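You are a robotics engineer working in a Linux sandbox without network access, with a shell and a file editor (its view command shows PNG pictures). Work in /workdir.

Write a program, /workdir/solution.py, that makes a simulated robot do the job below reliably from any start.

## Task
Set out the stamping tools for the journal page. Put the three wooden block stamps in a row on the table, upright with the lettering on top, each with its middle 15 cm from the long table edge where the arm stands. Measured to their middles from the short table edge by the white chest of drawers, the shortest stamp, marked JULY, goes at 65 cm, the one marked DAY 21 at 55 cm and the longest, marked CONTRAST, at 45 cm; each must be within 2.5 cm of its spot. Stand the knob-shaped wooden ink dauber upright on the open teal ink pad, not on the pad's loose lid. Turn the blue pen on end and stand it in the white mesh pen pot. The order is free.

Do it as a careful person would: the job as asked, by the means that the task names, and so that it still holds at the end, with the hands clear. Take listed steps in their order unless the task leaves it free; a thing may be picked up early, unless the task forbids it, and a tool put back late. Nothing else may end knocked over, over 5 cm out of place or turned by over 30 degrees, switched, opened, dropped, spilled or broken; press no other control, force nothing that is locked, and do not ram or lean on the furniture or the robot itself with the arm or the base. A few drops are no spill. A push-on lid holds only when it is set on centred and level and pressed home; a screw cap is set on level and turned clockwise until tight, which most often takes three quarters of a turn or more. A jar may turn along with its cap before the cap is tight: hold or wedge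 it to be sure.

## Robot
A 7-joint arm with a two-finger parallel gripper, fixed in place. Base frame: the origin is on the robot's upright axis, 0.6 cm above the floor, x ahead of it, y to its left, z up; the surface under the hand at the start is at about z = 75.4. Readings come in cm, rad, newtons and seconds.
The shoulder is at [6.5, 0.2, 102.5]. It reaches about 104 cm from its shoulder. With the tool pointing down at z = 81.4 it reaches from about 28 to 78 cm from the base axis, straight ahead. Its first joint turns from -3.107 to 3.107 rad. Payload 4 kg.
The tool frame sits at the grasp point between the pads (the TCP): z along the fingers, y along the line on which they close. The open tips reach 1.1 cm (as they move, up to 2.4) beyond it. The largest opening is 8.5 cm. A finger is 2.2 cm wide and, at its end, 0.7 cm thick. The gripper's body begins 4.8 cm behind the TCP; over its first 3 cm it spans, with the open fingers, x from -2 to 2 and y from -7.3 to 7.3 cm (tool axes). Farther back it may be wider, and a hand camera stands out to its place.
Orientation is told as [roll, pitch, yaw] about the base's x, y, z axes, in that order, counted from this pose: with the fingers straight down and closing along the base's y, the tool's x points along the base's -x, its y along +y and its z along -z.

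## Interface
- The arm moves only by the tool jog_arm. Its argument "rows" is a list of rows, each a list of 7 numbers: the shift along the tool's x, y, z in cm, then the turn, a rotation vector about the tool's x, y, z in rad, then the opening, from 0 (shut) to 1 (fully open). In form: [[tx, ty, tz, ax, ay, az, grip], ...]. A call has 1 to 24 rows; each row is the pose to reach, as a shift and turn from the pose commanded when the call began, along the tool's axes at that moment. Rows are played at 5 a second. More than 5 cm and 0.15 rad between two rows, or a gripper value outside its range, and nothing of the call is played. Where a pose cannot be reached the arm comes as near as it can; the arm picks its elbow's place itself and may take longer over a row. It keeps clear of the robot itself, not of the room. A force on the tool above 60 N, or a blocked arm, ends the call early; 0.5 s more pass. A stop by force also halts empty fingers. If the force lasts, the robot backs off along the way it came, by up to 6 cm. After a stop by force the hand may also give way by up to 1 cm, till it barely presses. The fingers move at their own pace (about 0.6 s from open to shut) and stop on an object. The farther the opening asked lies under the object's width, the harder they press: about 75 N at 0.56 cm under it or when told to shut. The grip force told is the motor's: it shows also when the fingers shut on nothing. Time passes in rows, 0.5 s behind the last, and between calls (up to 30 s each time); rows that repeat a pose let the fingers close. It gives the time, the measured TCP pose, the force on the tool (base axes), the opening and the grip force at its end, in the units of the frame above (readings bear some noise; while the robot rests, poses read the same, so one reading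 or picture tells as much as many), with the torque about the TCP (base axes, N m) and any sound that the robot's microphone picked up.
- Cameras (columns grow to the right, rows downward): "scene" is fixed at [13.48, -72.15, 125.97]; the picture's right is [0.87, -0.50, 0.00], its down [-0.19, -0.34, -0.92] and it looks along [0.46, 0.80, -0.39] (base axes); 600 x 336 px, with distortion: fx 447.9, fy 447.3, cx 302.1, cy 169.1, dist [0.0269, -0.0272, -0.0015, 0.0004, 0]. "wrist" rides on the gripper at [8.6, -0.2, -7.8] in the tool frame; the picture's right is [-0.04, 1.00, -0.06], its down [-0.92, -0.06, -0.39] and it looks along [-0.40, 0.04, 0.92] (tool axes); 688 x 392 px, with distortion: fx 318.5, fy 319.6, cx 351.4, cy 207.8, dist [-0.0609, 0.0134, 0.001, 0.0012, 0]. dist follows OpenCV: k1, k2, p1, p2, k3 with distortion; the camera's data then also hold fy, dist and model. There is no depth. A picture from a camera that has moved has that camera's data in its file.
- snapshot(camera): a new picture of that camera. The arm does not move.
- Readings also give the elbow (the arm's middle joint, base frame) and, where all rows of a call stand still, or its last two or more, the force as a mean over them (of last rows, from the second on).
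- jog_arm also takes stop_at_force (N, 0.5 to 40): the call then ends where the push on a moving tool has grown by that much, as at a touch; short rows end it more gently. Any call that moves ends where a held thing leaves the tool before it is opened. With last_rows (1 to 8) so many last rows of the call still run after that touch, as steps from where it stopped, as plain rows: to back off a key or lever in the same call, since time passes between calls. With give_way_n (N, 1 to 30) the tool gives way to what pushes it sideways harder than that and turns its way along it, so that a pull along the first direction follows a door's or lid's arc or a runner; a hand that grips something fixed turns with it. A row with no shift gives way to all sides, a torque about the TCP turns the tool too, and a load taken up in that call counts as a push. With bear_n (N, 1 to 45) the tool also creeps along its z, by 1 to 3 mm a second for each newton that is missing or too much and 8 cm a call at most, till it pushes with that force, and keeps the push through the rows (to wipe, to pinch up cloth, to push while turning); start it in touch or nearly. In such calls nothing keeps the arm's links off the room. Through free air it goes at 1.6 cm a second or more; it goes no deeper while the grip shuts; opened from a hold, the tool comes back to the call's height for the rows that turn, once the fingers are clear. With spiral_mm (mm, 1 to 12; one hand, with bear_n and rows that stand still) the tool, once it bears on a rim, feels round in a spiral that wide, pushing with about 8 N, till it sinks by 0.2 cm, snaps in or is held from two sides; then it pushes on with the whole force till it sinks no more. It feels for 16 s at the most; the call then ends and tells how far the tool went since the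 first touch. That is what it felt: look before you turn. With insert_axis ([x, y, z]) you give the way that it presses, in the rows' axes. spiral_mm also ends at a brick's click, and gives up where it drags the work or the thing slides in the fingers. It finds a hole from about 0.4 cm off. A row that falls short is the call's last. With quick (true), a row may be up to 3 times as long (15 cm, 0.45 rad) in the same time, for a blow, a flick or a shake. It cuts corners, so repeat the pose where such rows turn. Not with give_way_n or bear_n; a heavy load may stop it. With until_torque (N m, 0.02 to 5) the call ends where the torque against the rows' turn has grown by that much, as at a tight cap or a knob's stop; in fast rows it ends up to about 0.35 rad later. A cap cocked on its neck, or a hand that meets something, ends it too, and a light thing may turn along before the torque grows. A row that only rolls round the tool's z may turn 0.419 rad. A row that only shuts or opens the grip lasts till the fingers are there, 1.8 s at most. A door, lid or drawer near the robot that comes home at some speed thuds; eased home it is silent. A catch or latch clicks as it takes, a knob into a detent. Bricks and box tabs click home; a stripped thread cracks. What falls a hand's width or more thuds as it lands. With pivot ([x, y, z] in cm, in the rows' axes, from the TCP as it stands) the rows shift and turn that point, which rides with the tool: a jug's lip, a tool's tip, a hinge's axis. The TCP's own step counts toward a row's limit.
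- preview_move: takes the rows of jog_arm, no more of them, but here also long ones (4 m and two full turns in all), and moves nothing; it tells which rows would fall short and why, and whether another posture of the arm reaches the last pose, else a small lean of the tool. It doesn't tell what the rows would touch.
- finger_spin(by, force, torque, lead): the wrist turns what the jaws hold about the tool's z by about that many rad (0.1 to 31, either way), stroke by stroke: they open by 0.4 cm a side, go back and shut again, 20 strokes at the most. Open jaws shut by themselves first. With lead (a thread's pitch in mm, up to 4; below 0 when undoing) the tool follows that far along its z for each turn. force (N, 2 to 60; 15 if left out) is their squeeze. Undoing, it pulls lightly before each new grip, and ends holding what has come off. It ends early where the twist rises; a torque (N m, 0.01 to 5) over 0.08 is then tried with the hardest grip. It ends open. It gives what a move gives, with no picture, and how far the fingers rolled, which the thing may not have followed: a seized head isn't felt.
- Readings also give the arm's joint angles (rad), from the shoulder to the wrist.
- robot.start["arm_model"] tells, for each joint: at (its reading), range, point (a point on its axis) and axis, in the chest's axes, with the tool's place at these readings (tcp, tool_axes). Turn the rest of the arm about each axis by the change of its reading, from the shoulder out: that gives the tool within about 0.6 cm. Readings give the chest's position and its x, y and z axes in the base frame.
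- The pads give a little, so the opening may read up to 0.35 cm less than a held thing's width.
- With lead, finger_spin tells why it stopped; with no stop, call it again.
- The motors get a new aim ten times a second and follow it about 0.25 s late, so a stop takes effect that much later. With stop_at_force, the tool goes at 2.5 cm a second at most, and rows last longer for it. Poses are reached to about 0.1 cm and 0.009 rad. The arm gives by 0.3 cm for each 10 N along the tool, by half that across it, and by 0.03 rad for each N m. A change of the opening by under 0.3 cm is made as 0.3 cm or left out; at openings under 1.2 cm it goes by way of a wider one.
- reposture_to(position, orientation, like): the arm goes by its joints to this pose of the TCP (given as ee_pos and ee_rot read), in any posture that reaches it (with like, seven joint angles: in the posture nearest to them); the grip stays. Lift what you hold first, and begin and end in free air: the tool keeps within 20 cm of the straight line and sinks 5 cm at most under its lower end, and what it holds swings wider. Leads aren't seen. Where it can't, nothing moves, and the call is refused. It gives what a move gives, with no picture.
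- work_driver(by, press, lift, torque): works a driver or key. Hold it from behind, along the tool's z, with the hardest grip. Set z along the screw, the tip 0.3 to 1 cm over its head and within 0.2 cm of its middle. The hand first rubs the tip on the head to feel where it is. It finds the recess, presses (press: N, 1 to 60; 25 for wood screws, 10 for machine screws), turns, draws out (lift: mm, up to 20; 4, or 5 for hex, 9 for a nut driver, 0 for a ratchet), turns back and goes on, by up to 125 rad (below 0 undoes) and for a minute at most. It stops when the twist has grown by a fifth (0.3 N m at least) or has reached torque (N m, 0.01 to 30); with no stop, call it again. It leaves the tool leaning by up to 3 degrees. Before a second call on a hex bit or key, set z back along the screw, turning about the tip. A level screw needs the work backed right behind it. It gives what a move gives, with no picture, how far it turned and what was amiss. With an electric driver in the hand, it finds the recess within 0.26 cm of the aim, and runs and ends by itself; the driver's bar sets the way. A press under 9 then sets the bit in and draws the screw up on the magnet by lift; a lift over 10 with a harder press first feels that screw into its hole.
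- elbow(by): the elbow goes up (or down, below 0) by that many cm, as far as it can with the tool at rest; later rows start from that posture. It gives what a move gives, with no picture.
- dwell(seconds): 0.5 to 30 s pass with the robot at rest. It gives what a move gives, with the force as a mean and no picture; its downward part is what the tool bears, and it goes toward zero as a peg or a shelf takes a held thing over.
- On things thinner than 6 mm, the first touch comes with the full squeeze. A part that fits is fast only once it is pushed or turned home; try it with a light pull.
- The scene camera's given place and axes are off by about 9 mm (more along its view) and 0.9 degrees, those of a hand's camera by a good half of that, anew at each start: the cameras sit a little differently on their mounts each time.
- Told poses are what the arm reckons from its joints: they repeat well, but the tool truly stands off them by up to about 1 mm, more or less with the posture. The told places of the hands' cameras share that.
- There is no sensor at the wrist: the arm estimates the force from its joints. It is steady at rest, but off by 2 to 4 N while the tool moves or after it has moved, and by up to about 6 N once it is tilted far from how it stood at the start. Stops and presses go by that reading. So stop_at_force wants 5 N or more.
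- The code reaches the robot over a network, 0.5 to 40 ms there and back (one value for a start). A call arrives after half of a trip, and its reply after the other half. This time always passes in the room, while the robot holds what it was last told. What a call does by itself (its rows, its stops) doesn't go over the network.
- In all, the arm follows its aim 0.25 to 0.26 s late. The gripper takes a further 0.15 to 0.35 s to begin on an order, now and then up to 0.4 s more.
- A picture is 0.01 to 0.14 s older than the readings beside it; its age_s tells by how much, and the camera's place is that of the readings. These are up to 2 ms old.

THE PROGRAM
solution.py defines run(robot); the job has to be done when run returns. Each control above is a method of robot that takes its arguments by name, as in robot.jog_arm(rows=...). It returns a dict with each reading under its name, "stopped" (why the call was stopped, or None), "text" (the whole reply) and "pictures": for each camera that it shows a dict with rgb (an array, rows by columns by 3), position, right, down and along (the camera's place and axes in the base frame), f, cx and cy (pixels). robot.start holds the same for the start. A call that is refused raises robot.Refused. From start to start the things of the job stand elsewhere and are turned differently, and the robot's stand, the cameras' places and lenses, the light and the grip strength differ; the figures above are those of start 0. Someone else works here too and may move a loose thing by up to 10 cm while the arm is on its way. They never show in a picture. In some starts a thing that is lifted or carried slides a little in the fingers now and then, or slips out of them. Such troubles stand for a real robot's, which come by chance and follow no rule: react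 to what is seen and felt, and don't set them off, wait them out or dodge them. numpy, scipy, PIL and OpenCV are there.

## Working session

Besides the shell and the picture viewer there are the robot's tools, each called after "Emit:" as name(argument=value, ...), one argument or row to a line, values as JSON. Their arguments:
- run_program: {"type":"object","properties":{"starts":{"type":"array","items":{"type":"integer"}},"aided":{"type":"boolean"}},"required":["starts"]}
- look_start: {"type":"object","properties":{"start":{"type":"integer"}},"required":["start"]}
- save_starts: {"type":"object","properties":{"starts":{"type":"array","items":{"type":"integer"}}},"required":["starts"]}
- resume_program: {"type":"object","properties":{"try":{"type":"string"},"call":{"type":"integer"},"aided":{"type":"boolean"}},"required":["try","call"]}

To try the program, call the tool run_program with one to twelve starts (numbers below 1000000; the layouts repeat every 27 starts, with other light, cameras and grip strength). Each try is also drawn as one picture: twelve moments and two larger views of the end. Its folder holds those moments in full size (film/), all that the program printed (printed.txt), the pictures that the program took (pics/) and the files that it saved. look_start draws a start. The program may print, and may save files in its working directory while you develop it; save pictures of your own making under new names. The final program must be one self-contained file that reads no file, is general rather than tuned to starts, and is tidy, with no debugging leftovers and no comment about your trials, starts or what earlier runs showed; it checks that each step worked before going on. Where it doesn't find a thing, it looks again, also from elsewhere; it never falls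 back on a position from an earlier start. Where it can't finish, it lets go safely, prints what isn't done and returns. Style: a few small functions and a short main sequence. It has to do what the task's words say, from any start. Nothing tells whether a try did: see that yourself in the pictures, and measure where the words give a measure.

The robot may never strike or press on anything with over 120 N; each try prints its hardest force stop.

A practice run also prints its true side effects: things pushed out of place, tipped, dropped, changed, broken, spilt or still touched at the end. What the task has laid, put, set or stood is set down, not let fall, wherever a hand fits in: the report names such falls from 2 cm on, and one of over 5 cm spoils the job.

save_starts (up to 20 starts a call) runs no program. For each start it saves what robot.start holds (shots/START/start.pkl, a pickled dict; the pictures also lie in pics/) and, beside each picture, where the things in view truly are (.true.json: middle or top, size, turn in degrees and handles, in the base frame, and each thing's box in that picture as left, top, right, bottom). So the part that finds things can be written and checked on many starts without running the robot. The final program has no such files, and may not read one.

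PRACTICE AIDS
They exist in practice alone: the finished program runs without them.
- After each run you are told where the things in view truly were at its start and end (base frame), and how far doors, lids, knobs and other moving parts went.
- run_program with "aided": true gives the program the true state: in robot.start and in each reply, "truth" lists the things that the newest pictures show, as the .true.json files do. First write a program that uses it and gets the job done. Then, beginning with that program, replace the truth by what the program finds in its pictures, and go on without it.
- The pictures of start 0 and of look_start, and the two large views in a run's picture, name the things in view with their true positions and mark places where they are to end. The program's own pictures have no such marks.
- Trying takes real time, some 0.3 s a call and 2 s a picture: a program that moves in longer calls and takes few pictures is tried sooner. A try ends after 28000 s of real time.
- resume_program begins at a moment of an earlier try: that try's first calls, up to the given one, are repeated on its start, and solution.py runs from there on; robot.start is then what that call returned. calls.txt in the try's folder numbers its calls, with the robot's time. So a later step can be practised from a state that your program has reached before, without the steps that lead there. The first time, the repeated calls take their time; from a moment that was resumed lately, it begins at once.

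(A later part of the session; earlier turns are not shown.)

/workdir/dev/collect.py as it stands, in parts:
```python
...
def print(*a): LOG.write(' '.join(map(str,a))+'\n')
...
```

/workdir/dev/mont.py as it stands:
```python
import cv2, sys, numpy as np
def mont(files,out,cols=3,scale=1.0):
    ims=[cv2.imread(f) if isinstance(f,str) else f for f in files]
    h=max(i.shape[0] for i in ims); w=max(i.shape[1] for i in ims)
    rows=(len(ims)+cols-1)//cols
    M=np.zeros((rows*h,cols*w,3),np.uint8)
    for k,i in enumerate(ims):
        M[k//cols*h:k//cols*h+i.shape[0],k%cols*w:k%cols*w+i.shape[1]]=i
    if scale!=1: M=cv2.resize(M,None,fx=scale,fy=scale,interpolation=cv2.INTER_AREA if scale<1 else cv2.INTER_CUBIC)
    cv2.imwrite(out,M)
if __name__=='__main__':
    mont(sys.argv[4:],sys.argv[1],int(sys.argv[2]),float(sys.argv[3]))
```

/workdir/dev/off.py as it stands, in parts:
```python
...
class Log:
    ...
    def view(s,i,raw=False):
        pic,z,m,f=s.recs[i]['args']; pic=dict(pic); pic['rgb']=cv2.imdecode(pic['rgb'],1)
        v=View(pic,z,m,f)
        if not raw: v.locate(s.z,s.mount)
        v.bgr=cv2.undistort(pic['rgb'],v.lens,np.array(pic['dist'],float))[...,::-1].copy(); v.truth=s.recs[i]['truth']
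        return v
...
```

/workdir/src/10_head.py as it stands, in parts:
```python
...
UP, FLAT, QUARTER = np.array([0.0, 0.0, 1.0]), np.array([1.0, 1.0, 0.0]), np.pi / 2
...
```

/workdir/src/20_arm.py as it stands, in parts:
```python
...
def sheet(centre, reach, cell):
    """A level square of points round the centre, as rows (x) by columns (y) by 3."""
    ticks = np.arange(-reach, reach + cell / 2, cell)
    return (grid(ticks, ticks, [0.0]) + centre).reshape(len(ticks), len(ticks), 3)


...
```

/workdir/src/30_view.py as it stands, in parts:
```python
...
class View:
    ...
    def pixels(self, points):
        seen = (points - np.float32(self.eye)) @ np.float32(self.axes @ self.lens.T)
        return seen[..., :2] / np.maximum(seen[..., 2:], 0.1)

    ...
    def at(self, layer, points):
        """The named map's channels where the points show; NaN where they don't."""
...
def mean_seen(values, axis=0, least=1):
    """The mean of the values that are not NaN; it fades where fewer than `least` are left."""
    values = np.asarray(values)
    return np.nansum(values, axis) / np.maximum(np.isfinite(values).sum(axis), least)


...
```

```bash
cd /workdir && cat src/50_table.py src/60_move.py src/70_main.py
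```

```text
# ---------------------------------------------------------------- the table as the arm knows it

class Relief:
    """A height map of obstacles, grown by a margin; tall ones, which may be glass, by more."""
    CELL, ORIGIN, SHAPE = 0.25, np.array([-20, -100]), np.array([600, 800])

    def __init__(self, points, margin):
        heights = np.zeros(self.SHAPE, np.float32)
        np.maximum.at(heights, self.cells(points), points[:, 2])
        self.heights = heights
        for taller, more in ((0, 0), (4, 0.7), (TALL, 3.5)):
            disc = cv2.getStructuringElement(cv2.MORPH_ELLIPSE, [1 + 2 * round((margin + more) / self.CELL)] * 2)
            self.heights = np.maximum(self.heights, cv2.dilate(heights * (heights > taller), disc))

    def cells(self, points):
        return tuple(np.int32((points[:, :2] - self.ORIGIN) / self.CELL).clip(0, self.SHAPE - 1).T)

    def overlap(self, points, floor=0.0):
        """How deep the points reach into the obstacles or under the floor; below 0 if they are clear."""
        return (np.maximum(self.heights[self.cells(points)], floor) - points[:, 2]).max()


class Table:
    """The table's corner, the points that rise above it and the things among them."""

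    def __init__(self, arm):
        self.arm, self.cloud, self.things, self.snags = arm, np.zeros((0, 3)), {}, []
        self.overview = self.survey(40)
        self.calibrate()
        self.take_in(self.overview, [*JOBS, *HOMES.values()])
        self.feel_height()
        self.calibrate()

    def survey(self, height):
        self.arm.untwist()
        views = []
        for radius, first, last in SURVEY_ARCS:
            for k, turn in enumerate(np.linspace(first, last, 1 + round(3 * radius * abs(last - first) / height))):
                pose = self.arm.viewpoint(SHOULDER + (radius + 3 * (-1) ** k) * level(turn), height, turn)
                if pose and self.travel(pose):
                    views.append(self.arm.view())
        return views

    def calibrate(self):
        self.arm.mount = fit_mount(self.overview, self.arm.table_z)
        for view in self.overview:
            view.locate(self.arm.table_z, self.arm.mount)
        self.corner, self.yaw = table_corner(self.overview)

    def feel_height(self):
        """Touch a bare spot with the shut fingertips."""
        arm, spot = self.arm, self.bare_spot(self.goal("DAY 21"))
        touching = Pose(spot + tip_reach(0) * UP, bearing(spot), 0.0)
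        arm.jaws(0)
        if not self.travel(touching) or arm.sink(raised(touching, 3), 0.5) or not arm.sink(raised(touching, -3), 0.2):
            raise Setback("the table top is not where it should be")
        arm.table_z += arm.tcp[2] - tip_reach(0) + GIVE * arm.state["ft_force"][2]
        arm.follow([raised(touching, 10)])
        arm.jaws(FULL_OPENING)

    def goal(self, name):
        """The point on which the named thing is to stand."""
        if name in FROM_SHORT_EDGE:
            return self.corner + spin(self.yaw) @ [FROM_LONG_EDGE, FROM_SHORT_EDGE[name], 0]
        home = self.things.get(HOMES[name]) or self.find(HOMES[name])
        return home.centre * FLAT + (POT_FLOOR if name == "pen" else PAD_SIZE[2]) * UP

    def inside(self, points, margin):
        """Which points lie over the table, at least the margin from its near edges."""
        return ((points - self.corner) @ spin(self.yaw))[..., :2].min(-1) > margin

    def obstacles(self, but=None):
        """Points on all that stands on the table but the named thing."""
        cloud = self.cloud[~within(self.things[but], self.cloud, 0.5)] if but in self.things else self.cloud
        return np.vstack([cloud, *(body(thing) for name, thing in self.things.items() if name != but)])

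    def bare_spot(self, near, but=None):
        """A spot of bare wood, in easy reach and with room round it."""
        def cost(spot):
            marks = [mean_seen(np.ceil(view.at("contrast", sheet(spot, 4, 0.2)) - 0.06), None)
                     for view in nearest_views(self.overview, spot, 2)]
            return 300 * min(marks, default=1) + 6 * max(0, 14 - room.query(spot)[0]) + 0.3 * apart(spot, near)
        radii, turns = grid(np.arange(42, 59, 2), np.arange(-0.7, 0.8, 0.05)).T
        spots, room = SHOULDER * FLAT + radii[:, None] * level(turns), cKDTree(self.obstacles(but) * FLAT)
        return min(spots[self.inside(spots, 10)], key=cost)

    def route(self, start, goal, relief, load=None):
        """Poses from over the start to over the goal that keep the hand, and its load, clear."""
        points, floor = hand_points(self.arm.asked), 7.0
        if load is not None:
            points, floor = np.vstack([hand_points(KNOB_WIDTH), load]), PEN_WIDTH
        poses = arc(start, goal, 3.5 if load is None else 1.9)
        heights = [pose.tcp[2] + max(0, 2 + relief.overlap(points @ tool_axes(pose).T + pose.tcp, floor))
                   for pose in poses]
        heights = np.r_[ndimage.maximum_filter1d(heights, 3), heights[-1]]
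        return [raised(pose, height - pose.tcp[2]) for pose, height in zip([*poses, goal], heights)]

    def travel(self, goal):
        """Take the empty hand to the goal, or safely over it; False if it did not get there."""
        relief = Relief(self.obstacles(), 2.0)
        for again in (False, True):
            if again or self.arm.twisted:
                self.arm.untwist()
            if self.arm.follow(self.route(self.arm.pose, goal, relief)):
                return True
        return False

    def take_in(self, views, wanted):
        """Bring what is known up to date from new views; gives the wanted things that they show."""
        if len(views) < 3:
            return {}
        cloud = raised_points(views)
        if len(self.cloud):
            shown = sum(np.isfinite(view.at("red", self.cloud)[:, 0]) for view in views)
            self.cloud = self.cloud[(shown < 5) | (self.cloud[:, 2] > TALL)]
        self.cloud = np.vstack([self.cloud, cloud])
        found = find_things(views, cloud, wanted)
        self.things.update(found)
        return found

    def look(self, spot, name):
        """Look closely at a spot from several sides; gives the named thing if it shows."""
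        heading, height = bearing(spot), 27 + spot[2]
        poses = [self.arm.viewpoint(spot + spin(heading) @ offset, height, heading) for offset in LOOK_OFFSETS]
        views = [self.arm.view() for pose in poses if pose and self.travel(pose)]
        return self.take_in(views, [name, *HOMES.values()]).get(name)

    def places_to_look(self, name):
        """Where the thing was last, then round about there, then wherever a new survey shows it."""
        if name in self.things:
            last = self.things[name].centre
            around = last + 12 * level(bearing(last) + np.array([0, 3, 1, 2, 4, 5]) * np.pi / 3)
            yield from (last, *around[self.inside(around, 0) & (apart(around, SHOULDER) < 92)], last)
        if name in self.take_in(self.survey(32), [name]):
            yield self.things[name].centre

    def find(self, name):
        """The thing as it is now, seen from right above it."""
        for spot in self.places_to_look(name):
            thing = self.look(spot, name)
            if thing and apart(thing.centre, spot) > 5:
                thing = self.look(thing.centre, name)
            if thing:
                return thing
        raise Setback(f"the {name} is not to be found")


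# ---------------------------------------------------------------- planning a move

def grips(thing):
    """The ways to take the thing, each as a point on it, its width there and a heading."""
    if thing.name in STAMP_SIZES:
        point = thing.centre + (thing.size[2] / 2 - 1.2) * UP
        return [(point, thing.size[1 - k % 2], thing.yaw + k * QUARTER) for k in range(4)]
    along = thing.yaw + np.array([0, np.pi])
    if thing.name == "pen":
        holds = [(PEN_LENGTH / 2 - 1.4, PEN_WIDTH, along)]
    elif upright(thing):
        holds = [(KNOB_HEIGHT - DAUBER_HEIGHT / 2, KNOB_WIDTH, bearing(thing.centre) + np.arange(-1.2, 1.3, 0.4))]
    else:
        holds = [(KNOB_HEIGHT - DAUBER_HEIGHT / 2, KNOB_WIDTH, along), (0.0, DAUBER_HEIGHT, along + QUARTER),
                 (0.7 - DAUBER_HEIGHT / 2, DAUBER_FOOT, along)]
    return [(thing.centre + up * thing.top, width, heading) for up, width, headings in holds for heading in headings]


def picks(thing, side):
    """Poses that take the thing, each with its width and the flip that turns this side of it up."""
    gap = 0.12 if thing.name == "pen" else 0.45
    for (point, width, heading), lean in product(grips(thing), np.arange(-0.55, 1.25, 0.05)):
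        if abs(side @ level(heading + QUARTER)) < 0.3:
            flip, fingers = np.arctan2(side @ level(heading), side[2]), tool_axes(Pose(point, heading, lean))[:, 2]
            tip = point + 1.2 * fingers
            for up, slant in ((UP, lean), (side, lean + flip)):
                tip += up * max(0, gap + 1.1 * abs(np.sin(slant)) - (tip - thing.centre) @ up - depth(thing, up))
            yield Pose(tip - tip_reach(width) * fingers, heading, lean), width, flip


def plans(arm, thing, spot, side, yaw):
    """Ways to stand the thing on the spot with this side up, best at this yaw, and how awkward each is."""
    best_lean, weight = {"pen": (0.0, 6), "dauber": (0.5, 3 * upright(thing))}.get(thing.name, (0.1, 0.5))
    for pick, width, flip in picks(thing, side):
        picking = arm.strain(pick) + arm.strain(raised(pick, 8)) + weight * (pick.lean - best_lean) ** 2
        square = pick.heading + yaw - thing.yaw
        headings = [square, square + np.pi, *(bearing(spot) + np.arange(-1.8, 1.9, 0.3))]
        for heading in headings if np.isfinite(picking) else ():
            place = Pose(spot + depth(thing, side) * UP, heading, pick.lean + flip)
            turn, new_yaw = tool_axes(place) @ tool_axes(pick).T, thing.yaw + heading - pick.heading
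            size = abs(spin(-new_yaw) @ turn @ spin(thing.yaw)) @ thing.size
            placed = Thing(thing.name, place.tcp, new_yaw, size, turn @ thing.top)
            place = place._replace(tcp=place.tcp + turn @ (pick.tcp - thing.centre))
            askew = 3 * abs(np.sin(new_yaw - yaw)) if thing.name in STAMP_SIZES and upright(thing) else 0
            cost = picking + arm.strain(place) + 0.5 * place.lean ** 2 + askew + 0.3 * size[2] + 0.1 * width
            for play in (3.0, 2.0, 1.2) if np.isfinite(cost) else ():
                opening = min(width + play * (0.6 if thing.name == "pen" else 1), FULL_OPENING)
                yield cost - 0.3 * play, Plan(pick, place, width, opening, placed)


def load_points(thing, pose):
    return (body(thing) - pose.tcp) @ tool_axes(pose)


def best_plan(table, thing, spot, sides):
    """The easiest plan that keeps the hand clear of other things and of earlier snags, or None."""
    def trouble(pose, opening):
        overlap = tight.overlap(hand_points(opening) @ tool_axes(pose).T + pose.tcp)
        snags = sum(apart(pose.tcp, snag.tcp) < 2 and abs(wrap(pose.heading - snag.heading)) < 0.35
                    and abs(pose.lean - snag.lean) < 0.2 for snag in table.snags)
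        return np.inf if overlap > 0 else 2 * snags
    obstacles = table.obstacles(but=thing.name)
    tight, wide = Relief(obstacles, 0.25), Relief(obstacles, 1.5)
    options = [(cost + trouble(plan.pick, plan.opening) + trouble(plan.place, plan.opening), plan)
               for side in sides for cost, plan in plans(table.arm, thing, spot, side, table.yaw + QUARTER)]
    for cost, plan in sorted(options, key=lambda option: option[0]):
        if np.isfinite(cost) and all(map(table.arm.reaches, table.route(*plan[:2], wide, load_points(thing, plan.pick)))):
            return plan
    return None


def plan_move(table, thing, spot):
    """A plan that takes the thing to its spot or, failing that, first to a bare one to be set upright."""
    plan = best_plan(table, thing, spot, [thing.top]) if upright(thing) or thing.name == "pen" else None
    if not plan:
        bare, flank = table.bare_spot(thing.centre, but=thing.name), level(thing.yaw + QUARTER)
        sides = [flank, -flank] if thing.top[2] < -0.7 else [thing.top]
        plan = best_plan(table, thing, bare, sides) or best_plan(table, thing, bare, [UP])
    if not plan:
        raise Setback("the fingers cannot get at it")
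    return plan


# ---------------------------------------------------------------- moving a thing

def confirm(table, thing):
    if not still_there(table.arm.view(), thing):
        raise Setback(f"the {thing.name} has moved")


def take(table, thing, plan):
    """Lower the fingers round the thing, seeing that it stays there, and grip it."""
    arm = table.arm
    arrived = table.travel(plan.pick)
    arm.jaws(plan.opening)
    for pose, stride in ((raised(plan.pick, 3.5), 0.5), (plan.pick, 0.3)):
        if arrived:
            arm.sink(pose, stride)
        if np.linalg.norm(arm.tcp - pose.tcp) > 0.8:
            table.snags.append(plan.pick)
            raise Setback("the fingers did not get round it")
        confirm(table, thing)
    arm.jaws(plan.width - 1.3)
    if not arm.holding or abs(arm.state["opening"] - plan.width) > 0.9:
        arm.jaws(plan.opening)
        table.snags.append(plan.pick)
        raise Setback("the grip missed it")
    table.cloud = table.cloud[~within(thing, table.cloud, 0.7)]


def deliver(table, load, pose, placed):
    """Carry the load low over the table and lower it till it rests as placed; False if it does not."""
    arm, relief = table.arm, Relief(table.obstacles(but=placed.name), 1.5)
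    if not (arm.holding and arm.follow(table.route(arm.pose, pose, relief, load), 2.0)):
        return False
    pad = table.things.get("pad")
    if pad and apart(pad.centre, placed.centre) < TOLERANCE and not still_there(arm.view(), pad):
        return False
    touched = arm.sink(raised(pose, 1.3), 0.5) or arm.sink(raised(pose, -2), 0.2)
    return touched and arm.holding and arm.tcp[2] < pose.tcp[2] + 1.4


def let_go(arm):
    """Lower whatever the hand still holds till it rests, and open the fingers round it."""
    if arm.holding:
        arm.sink(raised(arm.pose, -arm.tcp[2]), 0.3)
    arm.jaws(arm.state["opening"] + 2.5)


def move(table, thing, plan):
    """Move the thing as planned. If it can't be set down there, it goes back to where it was."""
    arm, load = table.arm, load_points(thing, plan.pick)
    take(table, thing, plan)
    for pose, placed in ((plan.place, plan.placed), (plan.pick, thing)):
        if deliver(table, load, pose, placed):
            arm.jaws(plan.opening)
            table.things[thing.name] = placed
            return
        if arm.holding:
            table.snags.append(pose)
    let_go(arm)
    table.things[thing.name] = thing._replace(centre=(arm.tcp + arm.axes @ load.mean(0)) * FLAT + UP)
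    arm.rest(4)
    raise Setback("it was lost on the way")


# ---------------------------------------------------------------- the job

def in_place(table, thing):
    goal = table.goal(thing.name) + thing.size[2] / 2 * UP
    return upright(thing) and apart(thing.centre, goal) < TOLERANCE and abs(thing.centre - goal)[2] < 0.8


def settle(table, name):
    """Move the thing until it is seen in its place; True if it was there to begin with."""
    for moves in range(MOVES_PER_ROUND):
        thing = table.find(name)
        if in_place(table, thing):
            return moves == 0
        if name in HOMES:
            table.find(HOMES[name])
        plan = plan_move(table, thing, table.goal(name))
        try:
            move(table, thing, plan)
        except Setback as setback:
            print(f"{name}: {setback}; looking again")
    raise Setback("it would not go to its place")


def set_out(table, undone):
    """Go round the things until a whole round needs no move; `undone` tells what is left and why."""
    for _ in range(ROUNDS):
        quiet = True
        for name in JOBS:
            try:
                quiet &= settle(table, name)
                undone.pop(name, None)
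            except Setback as setback:
                quiet &= undone.get(name) == str(setback)
                undone[name] = str(setback)
        if quiet:
            return


def run(robot):
    arm, undone = Arm(robot), dict.fromkeys(JOBS, "its turn did not come")
    for _ in range(3):
        try:
            set_out(Table(arm), undone)
            break
        except (Setback, robot.Refused) as trouble:
            print(f"Stopped: {trouble}")
            let_go(arm)
    arm.untwist()
    print("\n".join(f"Not done: {name}, as {why}" for name, why in undone.items()) or "All is set out.")
```

```bash
cd /workdir && cat dev/wrap.py dev/off.py; cat runs/010_start24/notes.txt | cut -c1-260 | head -90
```

```text
# ---- dev wrapper
import pickle as _pk, time as _time
_LOG = open('notes.txt', 'w', buffering=1); _REC = []; _SEEN = {}; _TRUTH = {}; _TAG = ['survey']; _SPY = [None]; _PLANS = []
def note(*a): _LOG.write(' '.join(map(str, a)).replace('np.float64', '').replace('array', '') + '\n')
np.set_printoptions(precision=2, suppress=True, linewidth=200)
def _s(x):
    if isinstance(x, Thing): return f'<{x.name} c{x.centre} y{x.yaw:.2f} h{x.size[2]:.1f} top{x.top}>'
    if isinstance(x, Pose): return f'({x.tcp} h{wrap(x.heading):.2f} l{x.lean:.2f})'
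    if isinstance(x, dict): return ' '.join(map(_s, x.values()))
    if isinstance(x, (tuple, list)): return '[' + ' '.join(map(_s, x)) + ']'
    if isinstance(x, (View, Table, Arm)) or np.size(x) > 6: return ''
    return f'{x:.2f}' if isinstance(x, (float, np.floating)) else str(x)
class _Spy:
    def __init__(s, robot): s.r = robot; s.start = robot.start; s.Refused = robot.Refused; s.n = 0; s.truth = robot.start.get('truth', []); s.keep()
    def keep(s):
        for t in s.truth:
            if 'size' in t: _TRUTH[(t['name'], t['size'][0])] = t
            if t['name'] in ('rubber stamp', 'ink dauber', 'pen pot', 'teal ink pad', 'fineliner pen'):
                k = (t['name'], t['size'][0], *t['centre'], t['yaw'], t['tilt'])
                if k not in _SEEN: _SEEN[k] = 1; note('        TRUE', *k)
    def __getattr__(s, name):
        def call(**kw):
            s.n += 1
            try: r = getattr(s.r, name)(**kw)
            except s.r.Refused as e: note(f'    #{s.n} {name} REFUSED', e); raise
            if 'clock' in r and name != 'dwell':
                extra = [x[:110] for x in r['text'].split('\n') if not x.startswith(('clock', 'ee_', 'ft_', 'moment', 'opening', 'finger_f', 'joint', 'elbow', 'chest', 'mean f'))]
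                note(f"    #{s.n} {name[:3]} t{r['clock']} p{r['ee_pos']} f{r['ft_force']} o{r['opening']} ff{r['finger_force']} j{np.round(r['joint angles'], 1).tolist()}", extra or '')
            s.truth = r.get('truth', []); s.keep()
            return r
        return call
_vinit = View.__init__
def _init(self, picture, table_z, mount, fingers):
    _vinit(self, picture, table_z, mount, fingers)
    pic = dict(picture); pic['rgb'] = cv2.imencode('.png', np.asarray(picture['rgb']))[1]
    _REC.append(dict(args=(pic, table_z, mount, fingers), tag=_TAG[0], truth=_SPY[0].truth)); self.index = len(_REC) - 1
View.__init__ = _init
def _traced(f, show=True):
    def g(*a, **k):
        n = len(_REC); t = _time.process_time()
        if f.__name__ == 'plan_move': _PLANS.append(dict(cloud=np.float32(a[0].cloud), things={n: tuple(x) for n, x in a[0].things.items()}, thing=tuple(a[1]), spot=a[2], corner=a[0].corner, yaw=a[0].yaw, z=a[0].arm.table_z))
        try: r = f(*a, **k)
        except Setback as e: note(f.__name__.upper(), 'SETBACK', e); raise
        extra = ''
        if f.__name__ == 'still_there' and a[1].name != 'pen': extra = 'fit %.2f' % align([a[0]], a[1], 0.25)[0]
        if f.__name__ == 'calibrate': extra = (a[0].corner, round(np.degrees(a[0].yaw), 2), round(a[0].arm.table_z, 2), a[0].arm.mount)
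        note(f.__name__.upper(), f'v{n}:{len(_REC)} cpu{_time.process_time() - t:.0f}', _s(a) if show else '', '->', _s(r), extra); return r
    return g
for _n in ('look', 'calibrate', 'bare_spot'): setattr(Table, _n, _traced(getattr(Table, _n)))
for _n in ('plan_move', 'still_there', 'move', 'deliver'): globals()[_n] = _traced(globals()[_n], False)
_ti = Table.take_in
def _take_in(self, views, wanted):
    r = _ti(self, views, wanted)
    if len(views) > 6: note('SURVEY', _s(r))
    return r
Table.take_in = _take_in
_run = run
def run(robot):
    _SPY[0] = _Spy(robot)
    try: _run(_SPY[0])
    finally:
        import resource
        _pk.dump(dict(views=_REC, truth=_TRUTH, plans=_PLANS), open('log.pkl', 'wb')); note('cpu', _time.process_time(), 'MB', resource.getrusage(0).ru_maxrss // 1024)
import pickle, glob, time, os, sys
sys.path.insert(0,'/workdir/dev')
for _f in sorted(glob.glob('/workdir/src/*.py')): exec(compile(open(_f).read(),_f,'exec'))
from mont import mont
np.set_printoptions(precision=2, suppress=True, linewidth=200)
RUNS=['008_start18']+['009_start%d'%k for k in (13,14,16,17,19,21,22,23)]
class Log:
    def __init__(s,run):
        s.run=run; d=pickle.load(open(f'/workdir/runs/{run}/log.pkl','rb')); s.recs=d['views']; s.truth=d['truth']
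        s.z=s.recs[-1]['args'][1]; s.mount=s.recs[-1]['args'][2]
        T=s.truth.get(('craft table front strip',120.0))
        if T:
            s.th=np.radians(T['yaw']+90); s.O=np.array(T['top'])-12.8*level(s.th)-85*level(s.th+QUARTER)-s.z*UP
    def idx(s,tag): return [i for i,r in enumerate(s.recs) if r['tag']==tag]
    def view(s,i,raw=False):
        pic,z,m,f=s.recs[i]['args']; pic=dict(pic); pic['rgb']=cv2.imdecode(pic['rgb'],1)
        v=View(pic,z,m,f)
        if not raw: v.locate(s.z,s.mount)
        v.bgr=cv2.undistort(pic['rgb'],v.lens,np.array(pic['dist'],float))[...,::-1].copy(); v.truth=s.recs[i]['truth']
        return v
    def views(s,tag): return [s.view(i) for i in s.idx(tag)]
    def true(s,views,name,size=None):
        out={}
        for v in views:
            for t in v.truth:
                if t['name']==name and (size is None or t['size'][0]==size): out[tuple(t['centre'])]=dict(t,c=np.array(t['centre'])-s.z*UP)
        return list(out.values())
def cloud_img(P,lo,hi,k=8,zmax=8):
    lo=np.array(lo,float);hi=np.array(hi,float); im=np.zeros((int((hi-lo)[0]*k),int((hi-lo)[1]*k),3),np.uint8)
    P=P[np.argsort(P[:,2])]; ij=((hi-P[:,:2])*k).astype(int); ok=(ij>=0).all(1)&(ij<im.shape[:2]).all(1)
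    if ok.any(): im[ij[ok,0],ij[ok,1]]=cv2.applyColorMap(np.uint8(np.clip(P[ok,2]/zmax,0,1)*225+20)[:,None],cv2.COLORMAP_TURBO)[:,0]
    return im
OLD=['../dev/old/%d'%k for k in (0,1,8,15,18,20)]
        TRUE rubber stamp 4.0 67.8 -23.1 78.1 -42.0 0
        TRUE rubber stamp 5.0 70.2 -0.1 78.1 -87.0 0
        TRUE rubber stamp 5.8 70.3 -9.7 78.1 -99.0 0
        TRUE ink dauber 3.2 67.6 8.8 80.4 60.0 0
        TRUE teal ink pad 7.9 82.5 8.7 77.8 173.0 0
        TRUE fineliner pen 1.0 55.9 -1.5 77.3 91.0 90
        TRUE pen pot 8.0 38.7 -35.1 81.7 -173.0 0
    #1 jog t1.2 p[25.4, -27.74, 115.51] f[0.0, 0.0, 0.0] o8.53 ff0.0 j[-0.9, 0.1, 0.0, 1.4, -0.0, 1.6, -2.2] 
    #2 rep t8.2 p[45.61, -27.1, 103.35] f[-1.6, -1.4, -0.5] o8.53 ff0.0 j[-0.6, 0.3, -0.0, 1.6, 0.0, 1.1, -0.0] 
        TRUE fineliner pen 1.0 55.5 2.2 77.3 86.0 90
    #3 jog t10.8 p[23.35, -33.42, 107.44] f[-0.8, -1.8, -0.2] o8.53 ff0.0 j[-0.9, 0.1, 0.2, 1.7, -0.0, 1.3, 0.0] 
    #6 jog t14.1 p[34.33, -20.05, 107.92] f[-2.6, -1.7, 0.0] o8.53 ff0.0 j[-0.6, 0.1, -0.0, 1.6, 0.0, 1.4, -0.0] 
    #9 jog t17.4 p[43.24, -5.3, 107.26] f[-0.5, -1.1, 1.8] o8.53 ff0.1 j[-0.3, 0.1, -0.2, 1.7, 0.0, 1.3, -0.0] 
    #12 jog t20.7 p[38.58, 11.34, 107.94] f[-1.8, -0.4, -0.6] o8.53 ff0.1 j[-0.1, 0.1, -0.4, 1.6, 0.0, 1.4, -0.1] 
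    #15 jog t24.0 p[31.9, 27.26, 107.32] f[-1.4, -0.6, -0.2] o8.53 ff0.1 j[0.2, 0.2, -0.7, 1.6, 0.1, 1.3, -0.1] 
    #18 jog t26.7 p[39.88, 31.94, 105.45] f[-2.6, 0.3, 0.6] o8.53 ff0.1 j[0.2, 0.2, -0.7, 1.7, 0.2, 0.9, -0.2] 
    #21 jog t29.6 p[44.39, 19.46, 106.01] f[-1.4, -0.8, -0.1] o8.53 ff0.0 j[-0.0, 0.1, -0.5, 1.7, 0.1, 1.0, -0.1] 
    #24 jog t32.6 p[51.89, 8.6, 105.47] f[-1.6, -0.7, 1.1] o8.53 ff0.1 j[-0.2, 0.2, -0.4, 1.7, 0.1, 0.9, -0.1] 
    #27 jog t35.5 p[48.79, -4.32, 105.93] f[-0.8, -1.2, -0.2] o8.53 ff0.0 j[-0.3, 0.1, -0.3, 1.7, 0.1, 1.0, -0.1] 
    #30 jog t38.5 p[49.11, -17.63, 105.45] f[-0.4, 0.4, -1.4] o8.53 ff0.0 j[-0.5, 0.1, -0.1, 1.7, 0.0, 0.9, -0.0] 
    #33 jog t41.4 p[39.61, -26.67, 105.95] f[-0.6, -1.1, 0.4] o8.53 ff0.0 j[-0.6, 0.1, 0.0, 1.7, -0.0, 1.0, -0.0] 
    #36 jog t44.5 p[32.79, -38.17, 105.51] f[-0.4, -0.9, -0.4] o8.53 ff0.1 j[-0.8, 0.1, 0.2, 1.7, -0.0, 0.9, 0.0] 
    #39 jog t47.5 p[19.84, -40.72, 105.95] f[-0.5, -0.7, -1.0] o8.53 ff0.0 j[-1.0, 0.1, 0.3, 1.7, -0.1, 1.0, 0.1] 
    #42 jog t50.8 p[29.23, -59.23, 105.42] f[-1.9, 0.3, -0.6] o8.53 ff0.1 j[-1.1, 0.6, 0.2, 1.1, -0.1, 1.1, 0.1] 
    #45 jog t53.9 p[37.67, -48.06, 105.45] f[-1.6, -1.9, -0.7] o8.53 ff0.0 j[-0.9, 0.4, 0.2, 1.4, -0.1, 1.0, 0.1] 
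    #48 jog t57.0 p[51.02, -44.85, 105.48] f[-1.8, -2.4, -0.9] o8.53 ff0.0 j[-0.7, 0.5, 0.1, 1.1, -0.1, 1.1, 0.1] 
    #51 jog t60.2 p[54.32, -31.49, 105.43] f[-1.5, -2.7, -1.6] o8.53 ff0.0 j[-0.5, 0.4, 0.1, 1.4, -0.0, 1.0, 0.0] 
    #54 jog t63.3 p[65.25, -23.13, 105.5] f[-2.6, -1.4, 0.9] o8.53 ff0.0 j[-0.4, 0.5, -0.0, 1.1, 0.0, 1.1, -0.0] 
    #57 jog t66.5 p[62.89, -9.54, 105.46] f[-2.2, -1.4, -0.7] o8.53 ff0.1 j[-0.2, 0.4, -0.1, 1.4, 0.1, 1.0, -0.1] 
    #60 jog t69.6 p[69.44, 2.49, 105.43] f[-2.2, -0.7, 0.0] o8.53 ff0.1 j[-0.0, 0.6, -0.2, 1.1, 0.1, 1.1, -0.1] 
    #63 jog t72.8 p[61.81, 13.91, 105.47] f[-1.4, -1.5, -0.9] o8.53 ff0.1 j[0.1, 0.4, -0.2, 1.4, 0.1, 1.0, -0.1] 
    #66 jog t75.9 p[63.21, 27.68, 105.46] f[-1.5, -1.1, -0.2] o8.53 ff0.0 j[0.3, 0.6, -0.3, 1.1, 0.2, 1.1, -0.1] 
    #69 jog t79.0 p[51.6, 35.15, 105.58] f[-1.9, -2.8, 0.3] o8.53 ff0.1 j[0.4, 0.4, -0.3, 1.4, 0.2, 1.0, -0.1] 
    #72 jog t82.3 p[70.83, 40.17, 104.97] f[-2.9, -1.2, 1.3] o8.53 ff0.1 j[0.5, 0.9, -0.3, 0.6, 0.2, 1.3, -0.1] 
    #75 jog t85.3 p[72.94, 28.03, 105.52] f[-1.4, -1.7, -0.4] o8.53 ff0.0 j[0.3, 0.8, -0.2, 0.7, 0.2, 1.3, -0.1] 
    #78 jog t88.2 p[79.96, 18.02, 105.08] f[-2.3, -0.5, -0.8] o8.53 ff0.0 j[0.2, 0.9, -0.2, 0.6, 0.2, 1.3, -0.1] 
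    #81 jog t91.3 p[78.36, 6.01, 105.43] f[-1.8, -0.2, -0.2] o8.53 ff0.1 j[0.0, 0.8, -0.2, 0.6, 0.2, 1.3, -0.1] 
    #84 jog t94.2 p[81.95, -5.74, 105.19] f[-1.9, -1.2, -1.6] o8.53 ff0.0 j[-0.1, 0.9, -0.2, 0.6, 0.2, 1.3, -0.1] 
    #87 jog t97.2 p[76.64, -16.66, 105.45] f[-1.0, -1.4, -1.4] o8.53 ff0.1 j[-0.3, 0.8, -0.1, 0.7, 0.1, 1.3, -0.0] 
    #90 jog t100.8 p[76.53, -28.84, 105.12] f[-1.2, -1.8, -1.3] o8.53 ff0.1 j[-0.4, 0.9, -0.1, 0.6, 0.1, 1.3, -0.0] 
    #93 jog t103.8 p[68.01, -37.68, 105.48] f[-1.6, -0.6, -1.5] o8.53 ff0.1 j[-0.6, 0.8, -0.1, 0.6, 0.1, 1.3, -0.0] 
CALIBRATE v31:31 cpu11 [] -> None (([ 17.58, -48.55,  -0.  ]), (-2.18), 75.4, ([-0.09, -0.45,  1.17, -0.  ,  0.01,  0.01]))
SURVEY <pot c[ 39.03 -35.59   4.85] y0.00 h9.7 top[0. 0. 1.]> <pad c[82.87  8.75  0.74] y1.46 h1.6 top[0. 0. 1.]> <pen c[56.65 -1.47  0.47] y0.02 h0.9 top[1.   0.02 0.  ]> <JULY c[ 68.13 -23.22   1.31] y5.52 h2.4 top[0. 0. 1.]> <CONTRAST c[70.71 -9.76  1.37] y
BARE_SPOT v31:31 cpu0 [ [34.66  5.84  0.  ]] -> [36.73 28.63  0.  ] 
    #96 jog t137.5 p[68.05, -37.66, 105.52] f[-1.4, -0.4, -1.5] o0.0 ff49.3 j[-0.6, 0.8, -0.1, 0.6, 0.1, 1.3, -0.0] 
    #97 jog t142.9 p[50.27, 21.22, 86.97] f[-1.4, -1.3, 0.7] o0.0 ff49.7 j[0.2, 0.6, -0.4, 1.7, 0.3, 0.8, -0.2] 
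    #98 jog t145.0 p[36.77, 28.65, 86.76] f[-0.3, -1.3, -0.2] o0.0 ff49.2 j[0.4, 0.5, -0.4, 1.9, 0.3, 0.8, -0.3] 
    #99 jog t147.9 p[36.72, 28.66, 80.76] f[-0.8, -1.8, -0.5] o0.0 ff48.7 j[0.5, 0.6, -0.4, 1.9, 0.4, 0.7, -0.4] 
    #100 jog t150.5 p[36.75, 28.6, 79.23] f[-1.5, -1.6, 0.9] o0.0 ff49.1 j[0.5, 0.7, -0.4, 1.9, 0.4, 0.6, -0.4] ['stopped in row 10: the force on the tool changed by as much as was asked; the commanded pose now lies on the r']
    #101 jog t151.7 p[36.75, 28.6, 79.23] f[-1.5, -1.8, 0.9] o0.0 ff49.1 j[0.5, 0.7, -0.4, 1.9, 0.4, 0.6, -0.4] ['stopped in row 3: the force on the tool changed by as much as was asked; the commanded pose now lies on the ro']
    #102 jog t152.9 p[36.7, 28.59, 89.27] f[-2.6, -0.4, -0.2] o0.0 ff49.4 j[0.4, 0.5, -0.5, 1.8, 0.3, 0.9, -0.3] 
    #103 jog t154.9 p[36.7, 28.6, 89.26] f[-2.8, -0.4, -0.3] o8.53 ff0.1 j[0.4, 0.5, -0.5, 1.8, 0.3, 0.9, -0.3] 
CALIBRATE v31:31 cpu11 [] -> None (([ 17.53, -48.25,  -0.  ]), (-2.18), (76.86), ([-0.04,  0.14,  0.03, -0.  ,  0.01,  0.01]))
    #104 jog t170.7 p[58.57, -24.54, 95.41] f[-1.9, -1.9, -0.9] o8.53 ff0.1 j[-0.6, 0.5, -0.2, 1.6, 0.1, 0.7, 0.0] 
    #107 jog t173.4 p[64.71, -29.11, 95.22] f[-1.9, -1.9, -1.2] o8.53 ff0.0 j[-0.6, 0.7, -0.1, 1.3, 0.1, 0.9, 0.1] 
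    #110 jog t176.3 p[69.89, -18.2, 95.19] f[-1.4, -1.3, -0.7] o8.53 ff0.0 j[-0.3, 0.7, -0.1, 1.3, 0.1, 0.9, -0.2] 
    #113 jog t179.1 p[63.56, -13.69, 95.28] f[-0.5, -2.5, 0.1] o8.53 ff0.0 j[-0.3, 0.5, -0.1, 1.5, 0.2, 0.7, -0.3] 
    #116 jog t181.8 p[64.01, -21.37, 95.27] f[-1.9, -1.6, -0.4] o8.53 ff0.1 j[-0.4, 0.6, -0.1, 1.4, 0.1, 0.8, -0.1] 
LOOK v31:36 cpu9 [ [ 68.13 -23.22   1.31] JULY] -> <JULY c[ 67.65 -23.04   1.18] y5.59 h2.4 top[0. 0. 1.]> 
PLAN_MOVE v36:36 cpu1  -> [([ 67.56 -22.96   2.87] h-0.70 l0.10) ([34.98 16.02  2.89] h1.53 l0.10) 2.40 5.40 <JULY c[34.99 16.13  1.2 ] y1.53 h2.4 top[-0. -0.  1.]>] 
    #119 jog t194.0 p[67.57, -22.9, 87.03] f[-1.0, -0.8, -0.1] o8.53 ff0.0 j[-0.3, 0.9, 0.0, 1.0, 0.0, 1.1, -0.4] 
    #120 jog t195.7 p[67.57, -22.9, 87.04] f[-1.0, -0.6, -0.2] o5.45 ff0.1 j[-0.3, 0.9, 0.0, 1.0, 0.0, 1.1, -0.4] 
    #121 jog t198.0 p[67.51, -22.97, 83.21] f[-0.8, -0.6, -1.0] o5.45 ff0.0 j[-0.3, 0.9, 0.0, 1.1, 0.0, 1.0, -0.4] 
STILL_THERE v37:37 cpu0  -> True fit 0.95
    #124 jog t202.0 p[67.51, -22.99, 79.61] f[-1.5, -1.0, 1.2] o5.45 ff0.2 j[-0.3, 1.0, 0.0, 1.1, 0.0, 1.0, -0.4] 
STILL_THERE v38:38 cpu0  -> True fit 0.93
    #127 jog t204.9 p[67.52, -22.99, 79.72] f[-1.7, -1.2, 1.5] o2.39 ff66.1 j[-0.3, 1.0, 0.0, 1.1, 0.0, 1.0, -0.4] 
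        TRUE rubber stamp 4.0 67.7 -23.2 78.1 -40.0 0
    #128 jog t210.3 p[51.54, 7.33, 82.75] f[-1.9, -1.4, 0.6] o2.39 ff65.6 j[-0.1, 0.6, -0.4, 1.8, 0.3, 0.6, 0.2] 
        TRUE rubber stamp 4.0 51.8 7.5 81.1 36.0 0
    #129 jog t213.8 p[34.94, 15.92, 82.75] f[-0.9, -1.1, 1.3] o2.39 ff65.7 j[-0.1, 0.5, -0.7, 2.2, 0.5, 0.5, 0.6] 
        TRUE rubber stamp 4.0 35.0 16.2 81.1 88.0 0
    #130 jog t215.1 p[35.06, 16.03, 81.08] f[-1.2, -1.4, 1.4] o2.39 ff65.6 j[-0.0, 0.5, -0.6, 2.2, 0.5, 0.5, 0.6] 
        TRUE rubber stamp 4.0 35.1 16.3 79.4 88.0 0
    #131 jog t217.5 p[34.94, 16.09, 79.72] f[-2.4, -1.0, 0.8] o2.39 ff65.4 j[0.0, 0.6, -0.6, 2.3, 0.5, 0.4, 0.5] ['stopped in row 10: the force on the tool changed by as much as was asked; the commanded pose now lies on the r']
        TRUE rubber stamp 4.0 35.0 16.4 78.1 88.0 0
    #132 jog t218.6 p[34.99, 16.08, 79.72] f[-2.5, -0.9, 0.0] o2.39 ff65.4 j[0.0, 0.6, -0.6, 2.2, 0.5, 0.4, 0.5] ['stopped in row 3: the force on the tool changed by as much as was asked; the commanded pose now lies on the ro']
DELIVER v38:38 cpu0  -> True 
    #133 jog t220.1 p[34.98, 16.08, 79.72] f[-2.3, -1.0, 0.1] o5.45 ff0.1 j[0.0, 0.6, -0.6, 2.2, 0.5, 0.4, 0.5] 
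MOVE v36:38 cpu0  -> None 
    #134 jog t223.7 p[35.45, 11.01, 97.21] f[-2.1, -0.3, 0.4] o5.45 ff0.0 j[-0.2, 0.1, -0.6, 2.0, 0.1, 1.0, 0.1] 
    #137 jog t226.2 p[39.98, 11.28, 96.05] f[-2.3, -0.9, 0.1] o5.45 ff0.1 j[-0.2, 0.1, -0.6, 2.1, 0.0, 0.8, 0.2] 
    #140 jog t229.2 p[34.24, 21.79, 95.87] f[-1.6, -1.9, -0.1] o5.45 ff0.0 j[0.1, 0.1, -0.7, 2.1, 0.2, 0.7, -0.4] 
    #143 jog t231.7 p[29.62, 21.52, 96.88] f[-1.6, -1.2, 0.6] o5.45 ff0.2 j[0.1, 0.1, -0.7, 2.0, 0.1, 0.9, -0.4] 
    #146 jog t234.3 p[34.97, 16.47, 96.69] f[-1.5, 0.5, 0.6] o5.45 ff0.1 j[-0.0, 0.1, -0.6, 2.0, 0.1, 0.9, -0.1] 
LOOK v38:43 cpu8 [ [34.99 16.13  1.2 ] JULY] -> <JULY c[34.9  16.33  1.19] y1.54 h2.4 top[0. 0. 1.]> 
    #149 jog t246.3 p[62.0, -4.92, 95.1] f[-3.5, -0.4, 0.8] o5.45 ff0.1 j[-0.3, 0.5, -0.3, 1.6, 0.2, 0.7, -0.1] 
    #152 jog t249.0 p[69.4, -6.86, 95.22] f[-1.6, -1.2, 0.0] o5.45 ff0.0 j[-0.3, 0.6, -0.3, 1.3, 0.2, 0.8, -0.0] 
    #155 jog t251.9 p[70.47, 5.05, 95.24] f[-2.6, -2.6, 1.1] o5.45 ff0.0 j[-0.1, 0.7, -0.3, 1.3, 0.3, 0.8, -0.3] 
    #158 jog t254.6 p[62.91, 7.13, 95.26] f[-1.1, -2.4, 0.0] o5.45 ff0.0 j[-0.0, 0.5, -0.3, 1.6, 0.3, 0.7, -0.4] 
```

```bash
cd /workdir && grep -v '^    #' runs/010_start24/notes.txt | grep -v TRUE | cut -c1-220 | sed -n 11,60p; tail -1 runs/010_start24/notes.txt; grep -c ' rep ' runs/010_start24/notes.txt; ls runs/010_start24
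```

```text
LOOK v38:43 cpu8 [ [34.99 16.13  1.2 ] JULY] -> <JULY c[34.9  16.33  1.19] y1.54 h2.4 top[0. 0. 1.]> 
LOOK v43:48 cpu9 [ [70.55 -0.22  1.32] DAY 21] -> <DAY 21 c[70.08 -0.17  1.23] y4.75 h2.4 top[0. 0. 1.]> 
PLAN_MOVE v48:48 cpu1  -> [([70.1  -0.56  3.06] h-1.54 l-0.35) ([34.62  6.53  3.03] h1.53 l-0.35) 2.40 5.40 <DAY 21 c[34.61  6.14  1.2 ] y1.53 h2.4 top[-0.  0.  1.]>] 
STILL_THERE v49:49 cpu0  -> True fit 0.78
STILL_THERE v50:50 cpu0  -> True fit 0.79
DELIVER v50:50 cpu0  -> True 
MOVE v48:50 cpu0  -> None 
LOOK v50:55 cpu8 [ [34.61  6.14  1.2 ] DAY 21] -> <DAY 21 c[34.55  6.14  1.24] y1.54 h2.4 top[0. 0. 1.]> 
LOOK v55:60 cpu9 [ [70.71 -9.76  1.37] CONTRAST] -> <CONTRAST c[70.21 -9.69  1.04] y4.54 h2.4 top[0. 0. 1.]> 
PLAN_MOVE v60:60 cpu1  -> [([70.25 -9.69  2.24] h-0.17 l-0.05) ([34.26 -3.85  2.4 ] h-0.04 l-0.05) 5.80 8.50 <CONTRAST c[34.23 -3.85  1.2 ] y4.67 h2.4 top[-0. -0.  1.]>] 
STILL_THERE v61:61 cpu0  -> True fit 0.94
STILL_THERE v62:62 cpu0  -> True fit 0.94
DELIVER v62:62 cpu0  -> True 
MOVE v60:62 cpu0  -> None 
LOOK v62:67 cpu8 [ [34.23 -3.85  1.2 ] CONTRAST] -> <CONTRAST c[34.26 -3.85  1.22] y4.68 h2.4 top[0. 0. 1.]> 
LOOK v67:72 cpu10 [ [67.99  8.9   3.88] dauber] -> <dauber c[67.47  8.87  3.77] y-0.00 h6.6 top[0. 0. 1.]> 
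LOOK v72:77 cpu11 [ [82.29  8.72  0.71] pad] -> <pad c[82.31  8.7   0.71] y3.02 h1.6 top[0. 0. 1.]> 
PLAN_MOVE v77:77 cpu1  -> [([66.93  8.79  6.78] h0.14 l0.50) ([81.76  8.64  7.96] h0.11 l0.50) 2.35 5.35 <dauber c[82.31  8.7   4.95] y-0.03 h6.6 top[-0.  0.  1.]>] 
STILL_THERE v78:78 cpu0  -> True fit 0.66
STILL_THERE v79:79 cpu0  -> True fit 0.66
STILL_THERE v80:80 cpu0  -> True fit 0.76
DELIVER v79:80 cpu0  -> True 
MOVE v77:80 cpu0  -> None 
LOOK v80:85 cpu10 [ [82.31  8.7   4.95] dauber] -> <dauber c[82.28  8.74  5.35] y-0.06 h6.6 top[0. 0. 1.]> 
LOOK v85:90 cpu10 [ [56.65 -1.47  0.47] pen] -> <pen c[56.18 -1.46  0.47] y0.02 h0.9 top[1.   0.02 0.  ]> 
LOOK v90:95 cpu8 [ [ 39.03 -35.59   4.85] pot] -> <pot c[ 38.77 -35.12   4.85] y0.00 h9.7 top[0. 0. 1.]> 
PLAN_MOVE v95:95 cpu0  -> [([61.55 -1.37  2.61] h0.02 l-0.10) ([ 39.09 -33.01  12.47] h-1.72 l1.47) 0.95 2.75 <pen c[ 38.77 -35.12   7.1 ] y-1.72 h13.3 top[-0. -0.  1.]>] 
STILL_THERE v96:96 cpu0  -> True 
STILL_THERE v97:97 cpu0  -> True 
DELIVER v97:97 cpu0  -> True 
MOVE v95:97 cpu0  -> None 
LOOK v97:102 cpu6 [ [ 38.77 -35.12   7.1 ] pen] -> None 
LOOK v102:107 cpu7 [ [ 46.96 -43.89   7.1 ] pen] -> None 
LOOK v107:112 cpu7 [ [ 30.59 -26.35   7.1 ] pen] -> None 
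LOOK v112:117 cpu6 [ [ 50.46 -32.42   7.1 ] pen] -> None 
LOOK v117:122 cpu7 [ [ 42.28 -23.64   7.1 ] pen] -> <pen c[ 38.81 -35.03   7.1 ] y0.00 h13.3 top[0. 0. 1.]> 
LOOK v122:127 cpu7 [ [ 38.81 -35.03   7.1 ] pen] -> None 
LOOK v127:132 cpu5 [ [ 27.08 -37.82   7.1 ] pen] -> <pen c[ 38.81 -35.16   7.1 ] y0.00 h13.3 top[0. 0. 1.]> 
LOOK v132:137 cpu6 [ [ 38.81 -35.16   7.1 ] pen] -> None 
LOOK v137:142 cpu6 [ [ 35.27 -46.6    7.1 ] pen] -> <pen c[ 38.81 -35.11   7.1 ] y0.00 h13.3 top[0. 0. 1.]> 
LOOK v142:147 cpu7 [ [ 38.81 -35.11   7.1 ] pen] -> None 
LOOK v147:152 cpu6 [ [ 38.77 -35.12   7.1 ] pen] -> None 
SURVEY <pen c[ 38.83 -35.01   7.1 ] y0.00 h13.3 top[0. 0. 1.]>
LOOK v189:194 cpu7 [ [ 38.83 -35.01   7.1 ] pen] -> None 
LOOK v194:199 cpu9 [ [34.9  16.33  1.19] JULY] -> <JULY c[34.89 16.28  1.21] y1.54 h2.4 top[0. 0. 1.]> 
LOOK v199:204 cpu8 [ [34.55  6.14  1.24] DAY 21] -> <DAY 21 c[34.52  6.14  1.21] y1.54 h2.4 top[0. 0. 1.]> 
LOOK v204:209 cpu9 [ [34.26 -3.85  1.22] CONTRAST] -> <CONTRAST c[34.21 -3.87  1.23] y4.68 h2.4 top[0. 0. 1.]> 
LOOK v209:214 cpu12 [ [82.28  8.74  5.35] dauber] -> <dauber c[82.24  8.74  5.27] y-0.09 h6.6 top[0. 0. 1.]> 
LOOK v214:219 cpu6 [ [ 38.83 -35.01   7.1 ] pen] -> None 
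LOOK v219:224 cpu6 [ [ 47.04 -43.77   7.1 ] pen] -> None 
cpu 529.584793382 MB 1153
5
calls.txt
film
film.png
log.pkl
notes.txt
pics
printed.txt
solution.py
```

```bash
cd /workdir && cat dev/mont.py; cat > dev/t20.py <<'E'
from off import *
L=Log('010_start24')
vs=[L.view(i) for i in range(97,102)]
ims=[]
c=np.array([38.77,-35.12,9.7])
for v in vs:
    x,y=v.pixels(c[None])[0].astype(int)
    crop=cv2.getRectSubPix(v.bgr,(200,200),(float(x),float(y)))
    m=cv2.getRectSubPix(np.uint8(v.blue*255),(200,200),(float(x),float(y)))
    ims.append(np.vstack([cv2.resize(crop,None,None,1.6,1.6),cv2.cvtColor(cv2.resize(m,None,None,1.6,1.6),8)]))
cv2.imwrite('/workdir/dev/o.png',np.hstack(ims))
for h in np.arange(5,14.5,0.5):
    pts=sheet(c*FLAT+h*UP,4.5,0.15)
    m=mean_seen([v.at('blue',pts) for v in vs],least=3)[...,0]
    print(h,m.max().round(2),pts.reshape(-1,3)[m.argmax()])
E
cd dev && python t20.py
```

```text
import cv2, sys, numpy as np
def mont(files,out,cols=3,scale=1.0):
    ims=[cv2.imread(f) if isinstance(f,str) else f for f in files]
    h=max(i.shape[0] for i in ims); w=max(i.shape[1] for i in ims)
    rows=(len(ims)+cols-1)//cols
    M=np.zeros((rows*h,cols*w,3),np.uint8)
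    for k,i in enumerate(ims):
        M[k//cols*h:k//cols*h+i.shape[0],k%cols*w:k%cols*w+i.shape[1]]=i
    if scale!=1: M=cv2.resize(M,None,fx=scale,fy=scale,interpolation=cv2.INTER_AREA if scale<1 else cv2.INTER_CUBIC)
    cv2.imwrite(out,M)
if __name__=='__main__':
    mont(sys.argv[4:],sys.argv[1],int(sys.argv[2]),float(sys.argv[3]))
5.0 0.6 [ 38.17 -35.27   5.  ]
5.5 0.6 [ 38.17 -35.42   5.5 ]
6.0 0.6 [ 38.32 -35.42   6.  ]
6.5 0.6 [ 38.17 -35.27   6.5 ]
7.0 0.6 [ 38.17 -35.42   7.  ]
7.5 0.6 [ 38.17 -35.27   7.5 ]
8.0 0.72 [ 38.17 -35.42   8.  ]
8.5 0.8 [ 38.17 -35.42   8.5 ]
9.0 0.8 [ 38.32 -35.27   9.  ]
9.5 0.8 [ 38.32 -35.27   9.5 ]
10.0 0.8 [ 38.32 -35.27  10.  ]
10.5 0.8 [ 38.17 -35.12  10.5 ]
11.0 0.99 [ 38.17 -35.27  11.  ]
11.5 1.0 [ 38.17 -35.12  11.5 ]
12.0 1.0 [ 38.17 -35.27  12.  ]
12.5 1.0 [ 38.17 -35.12  12.5 ]
13.0 1.0 [ 38.17 -35.12  13.  ]
13.5 1.0 [ 38.32 -35.27  13.5 ]
14.0 1.0 [ 38.47 -35.12  14.  ]
```

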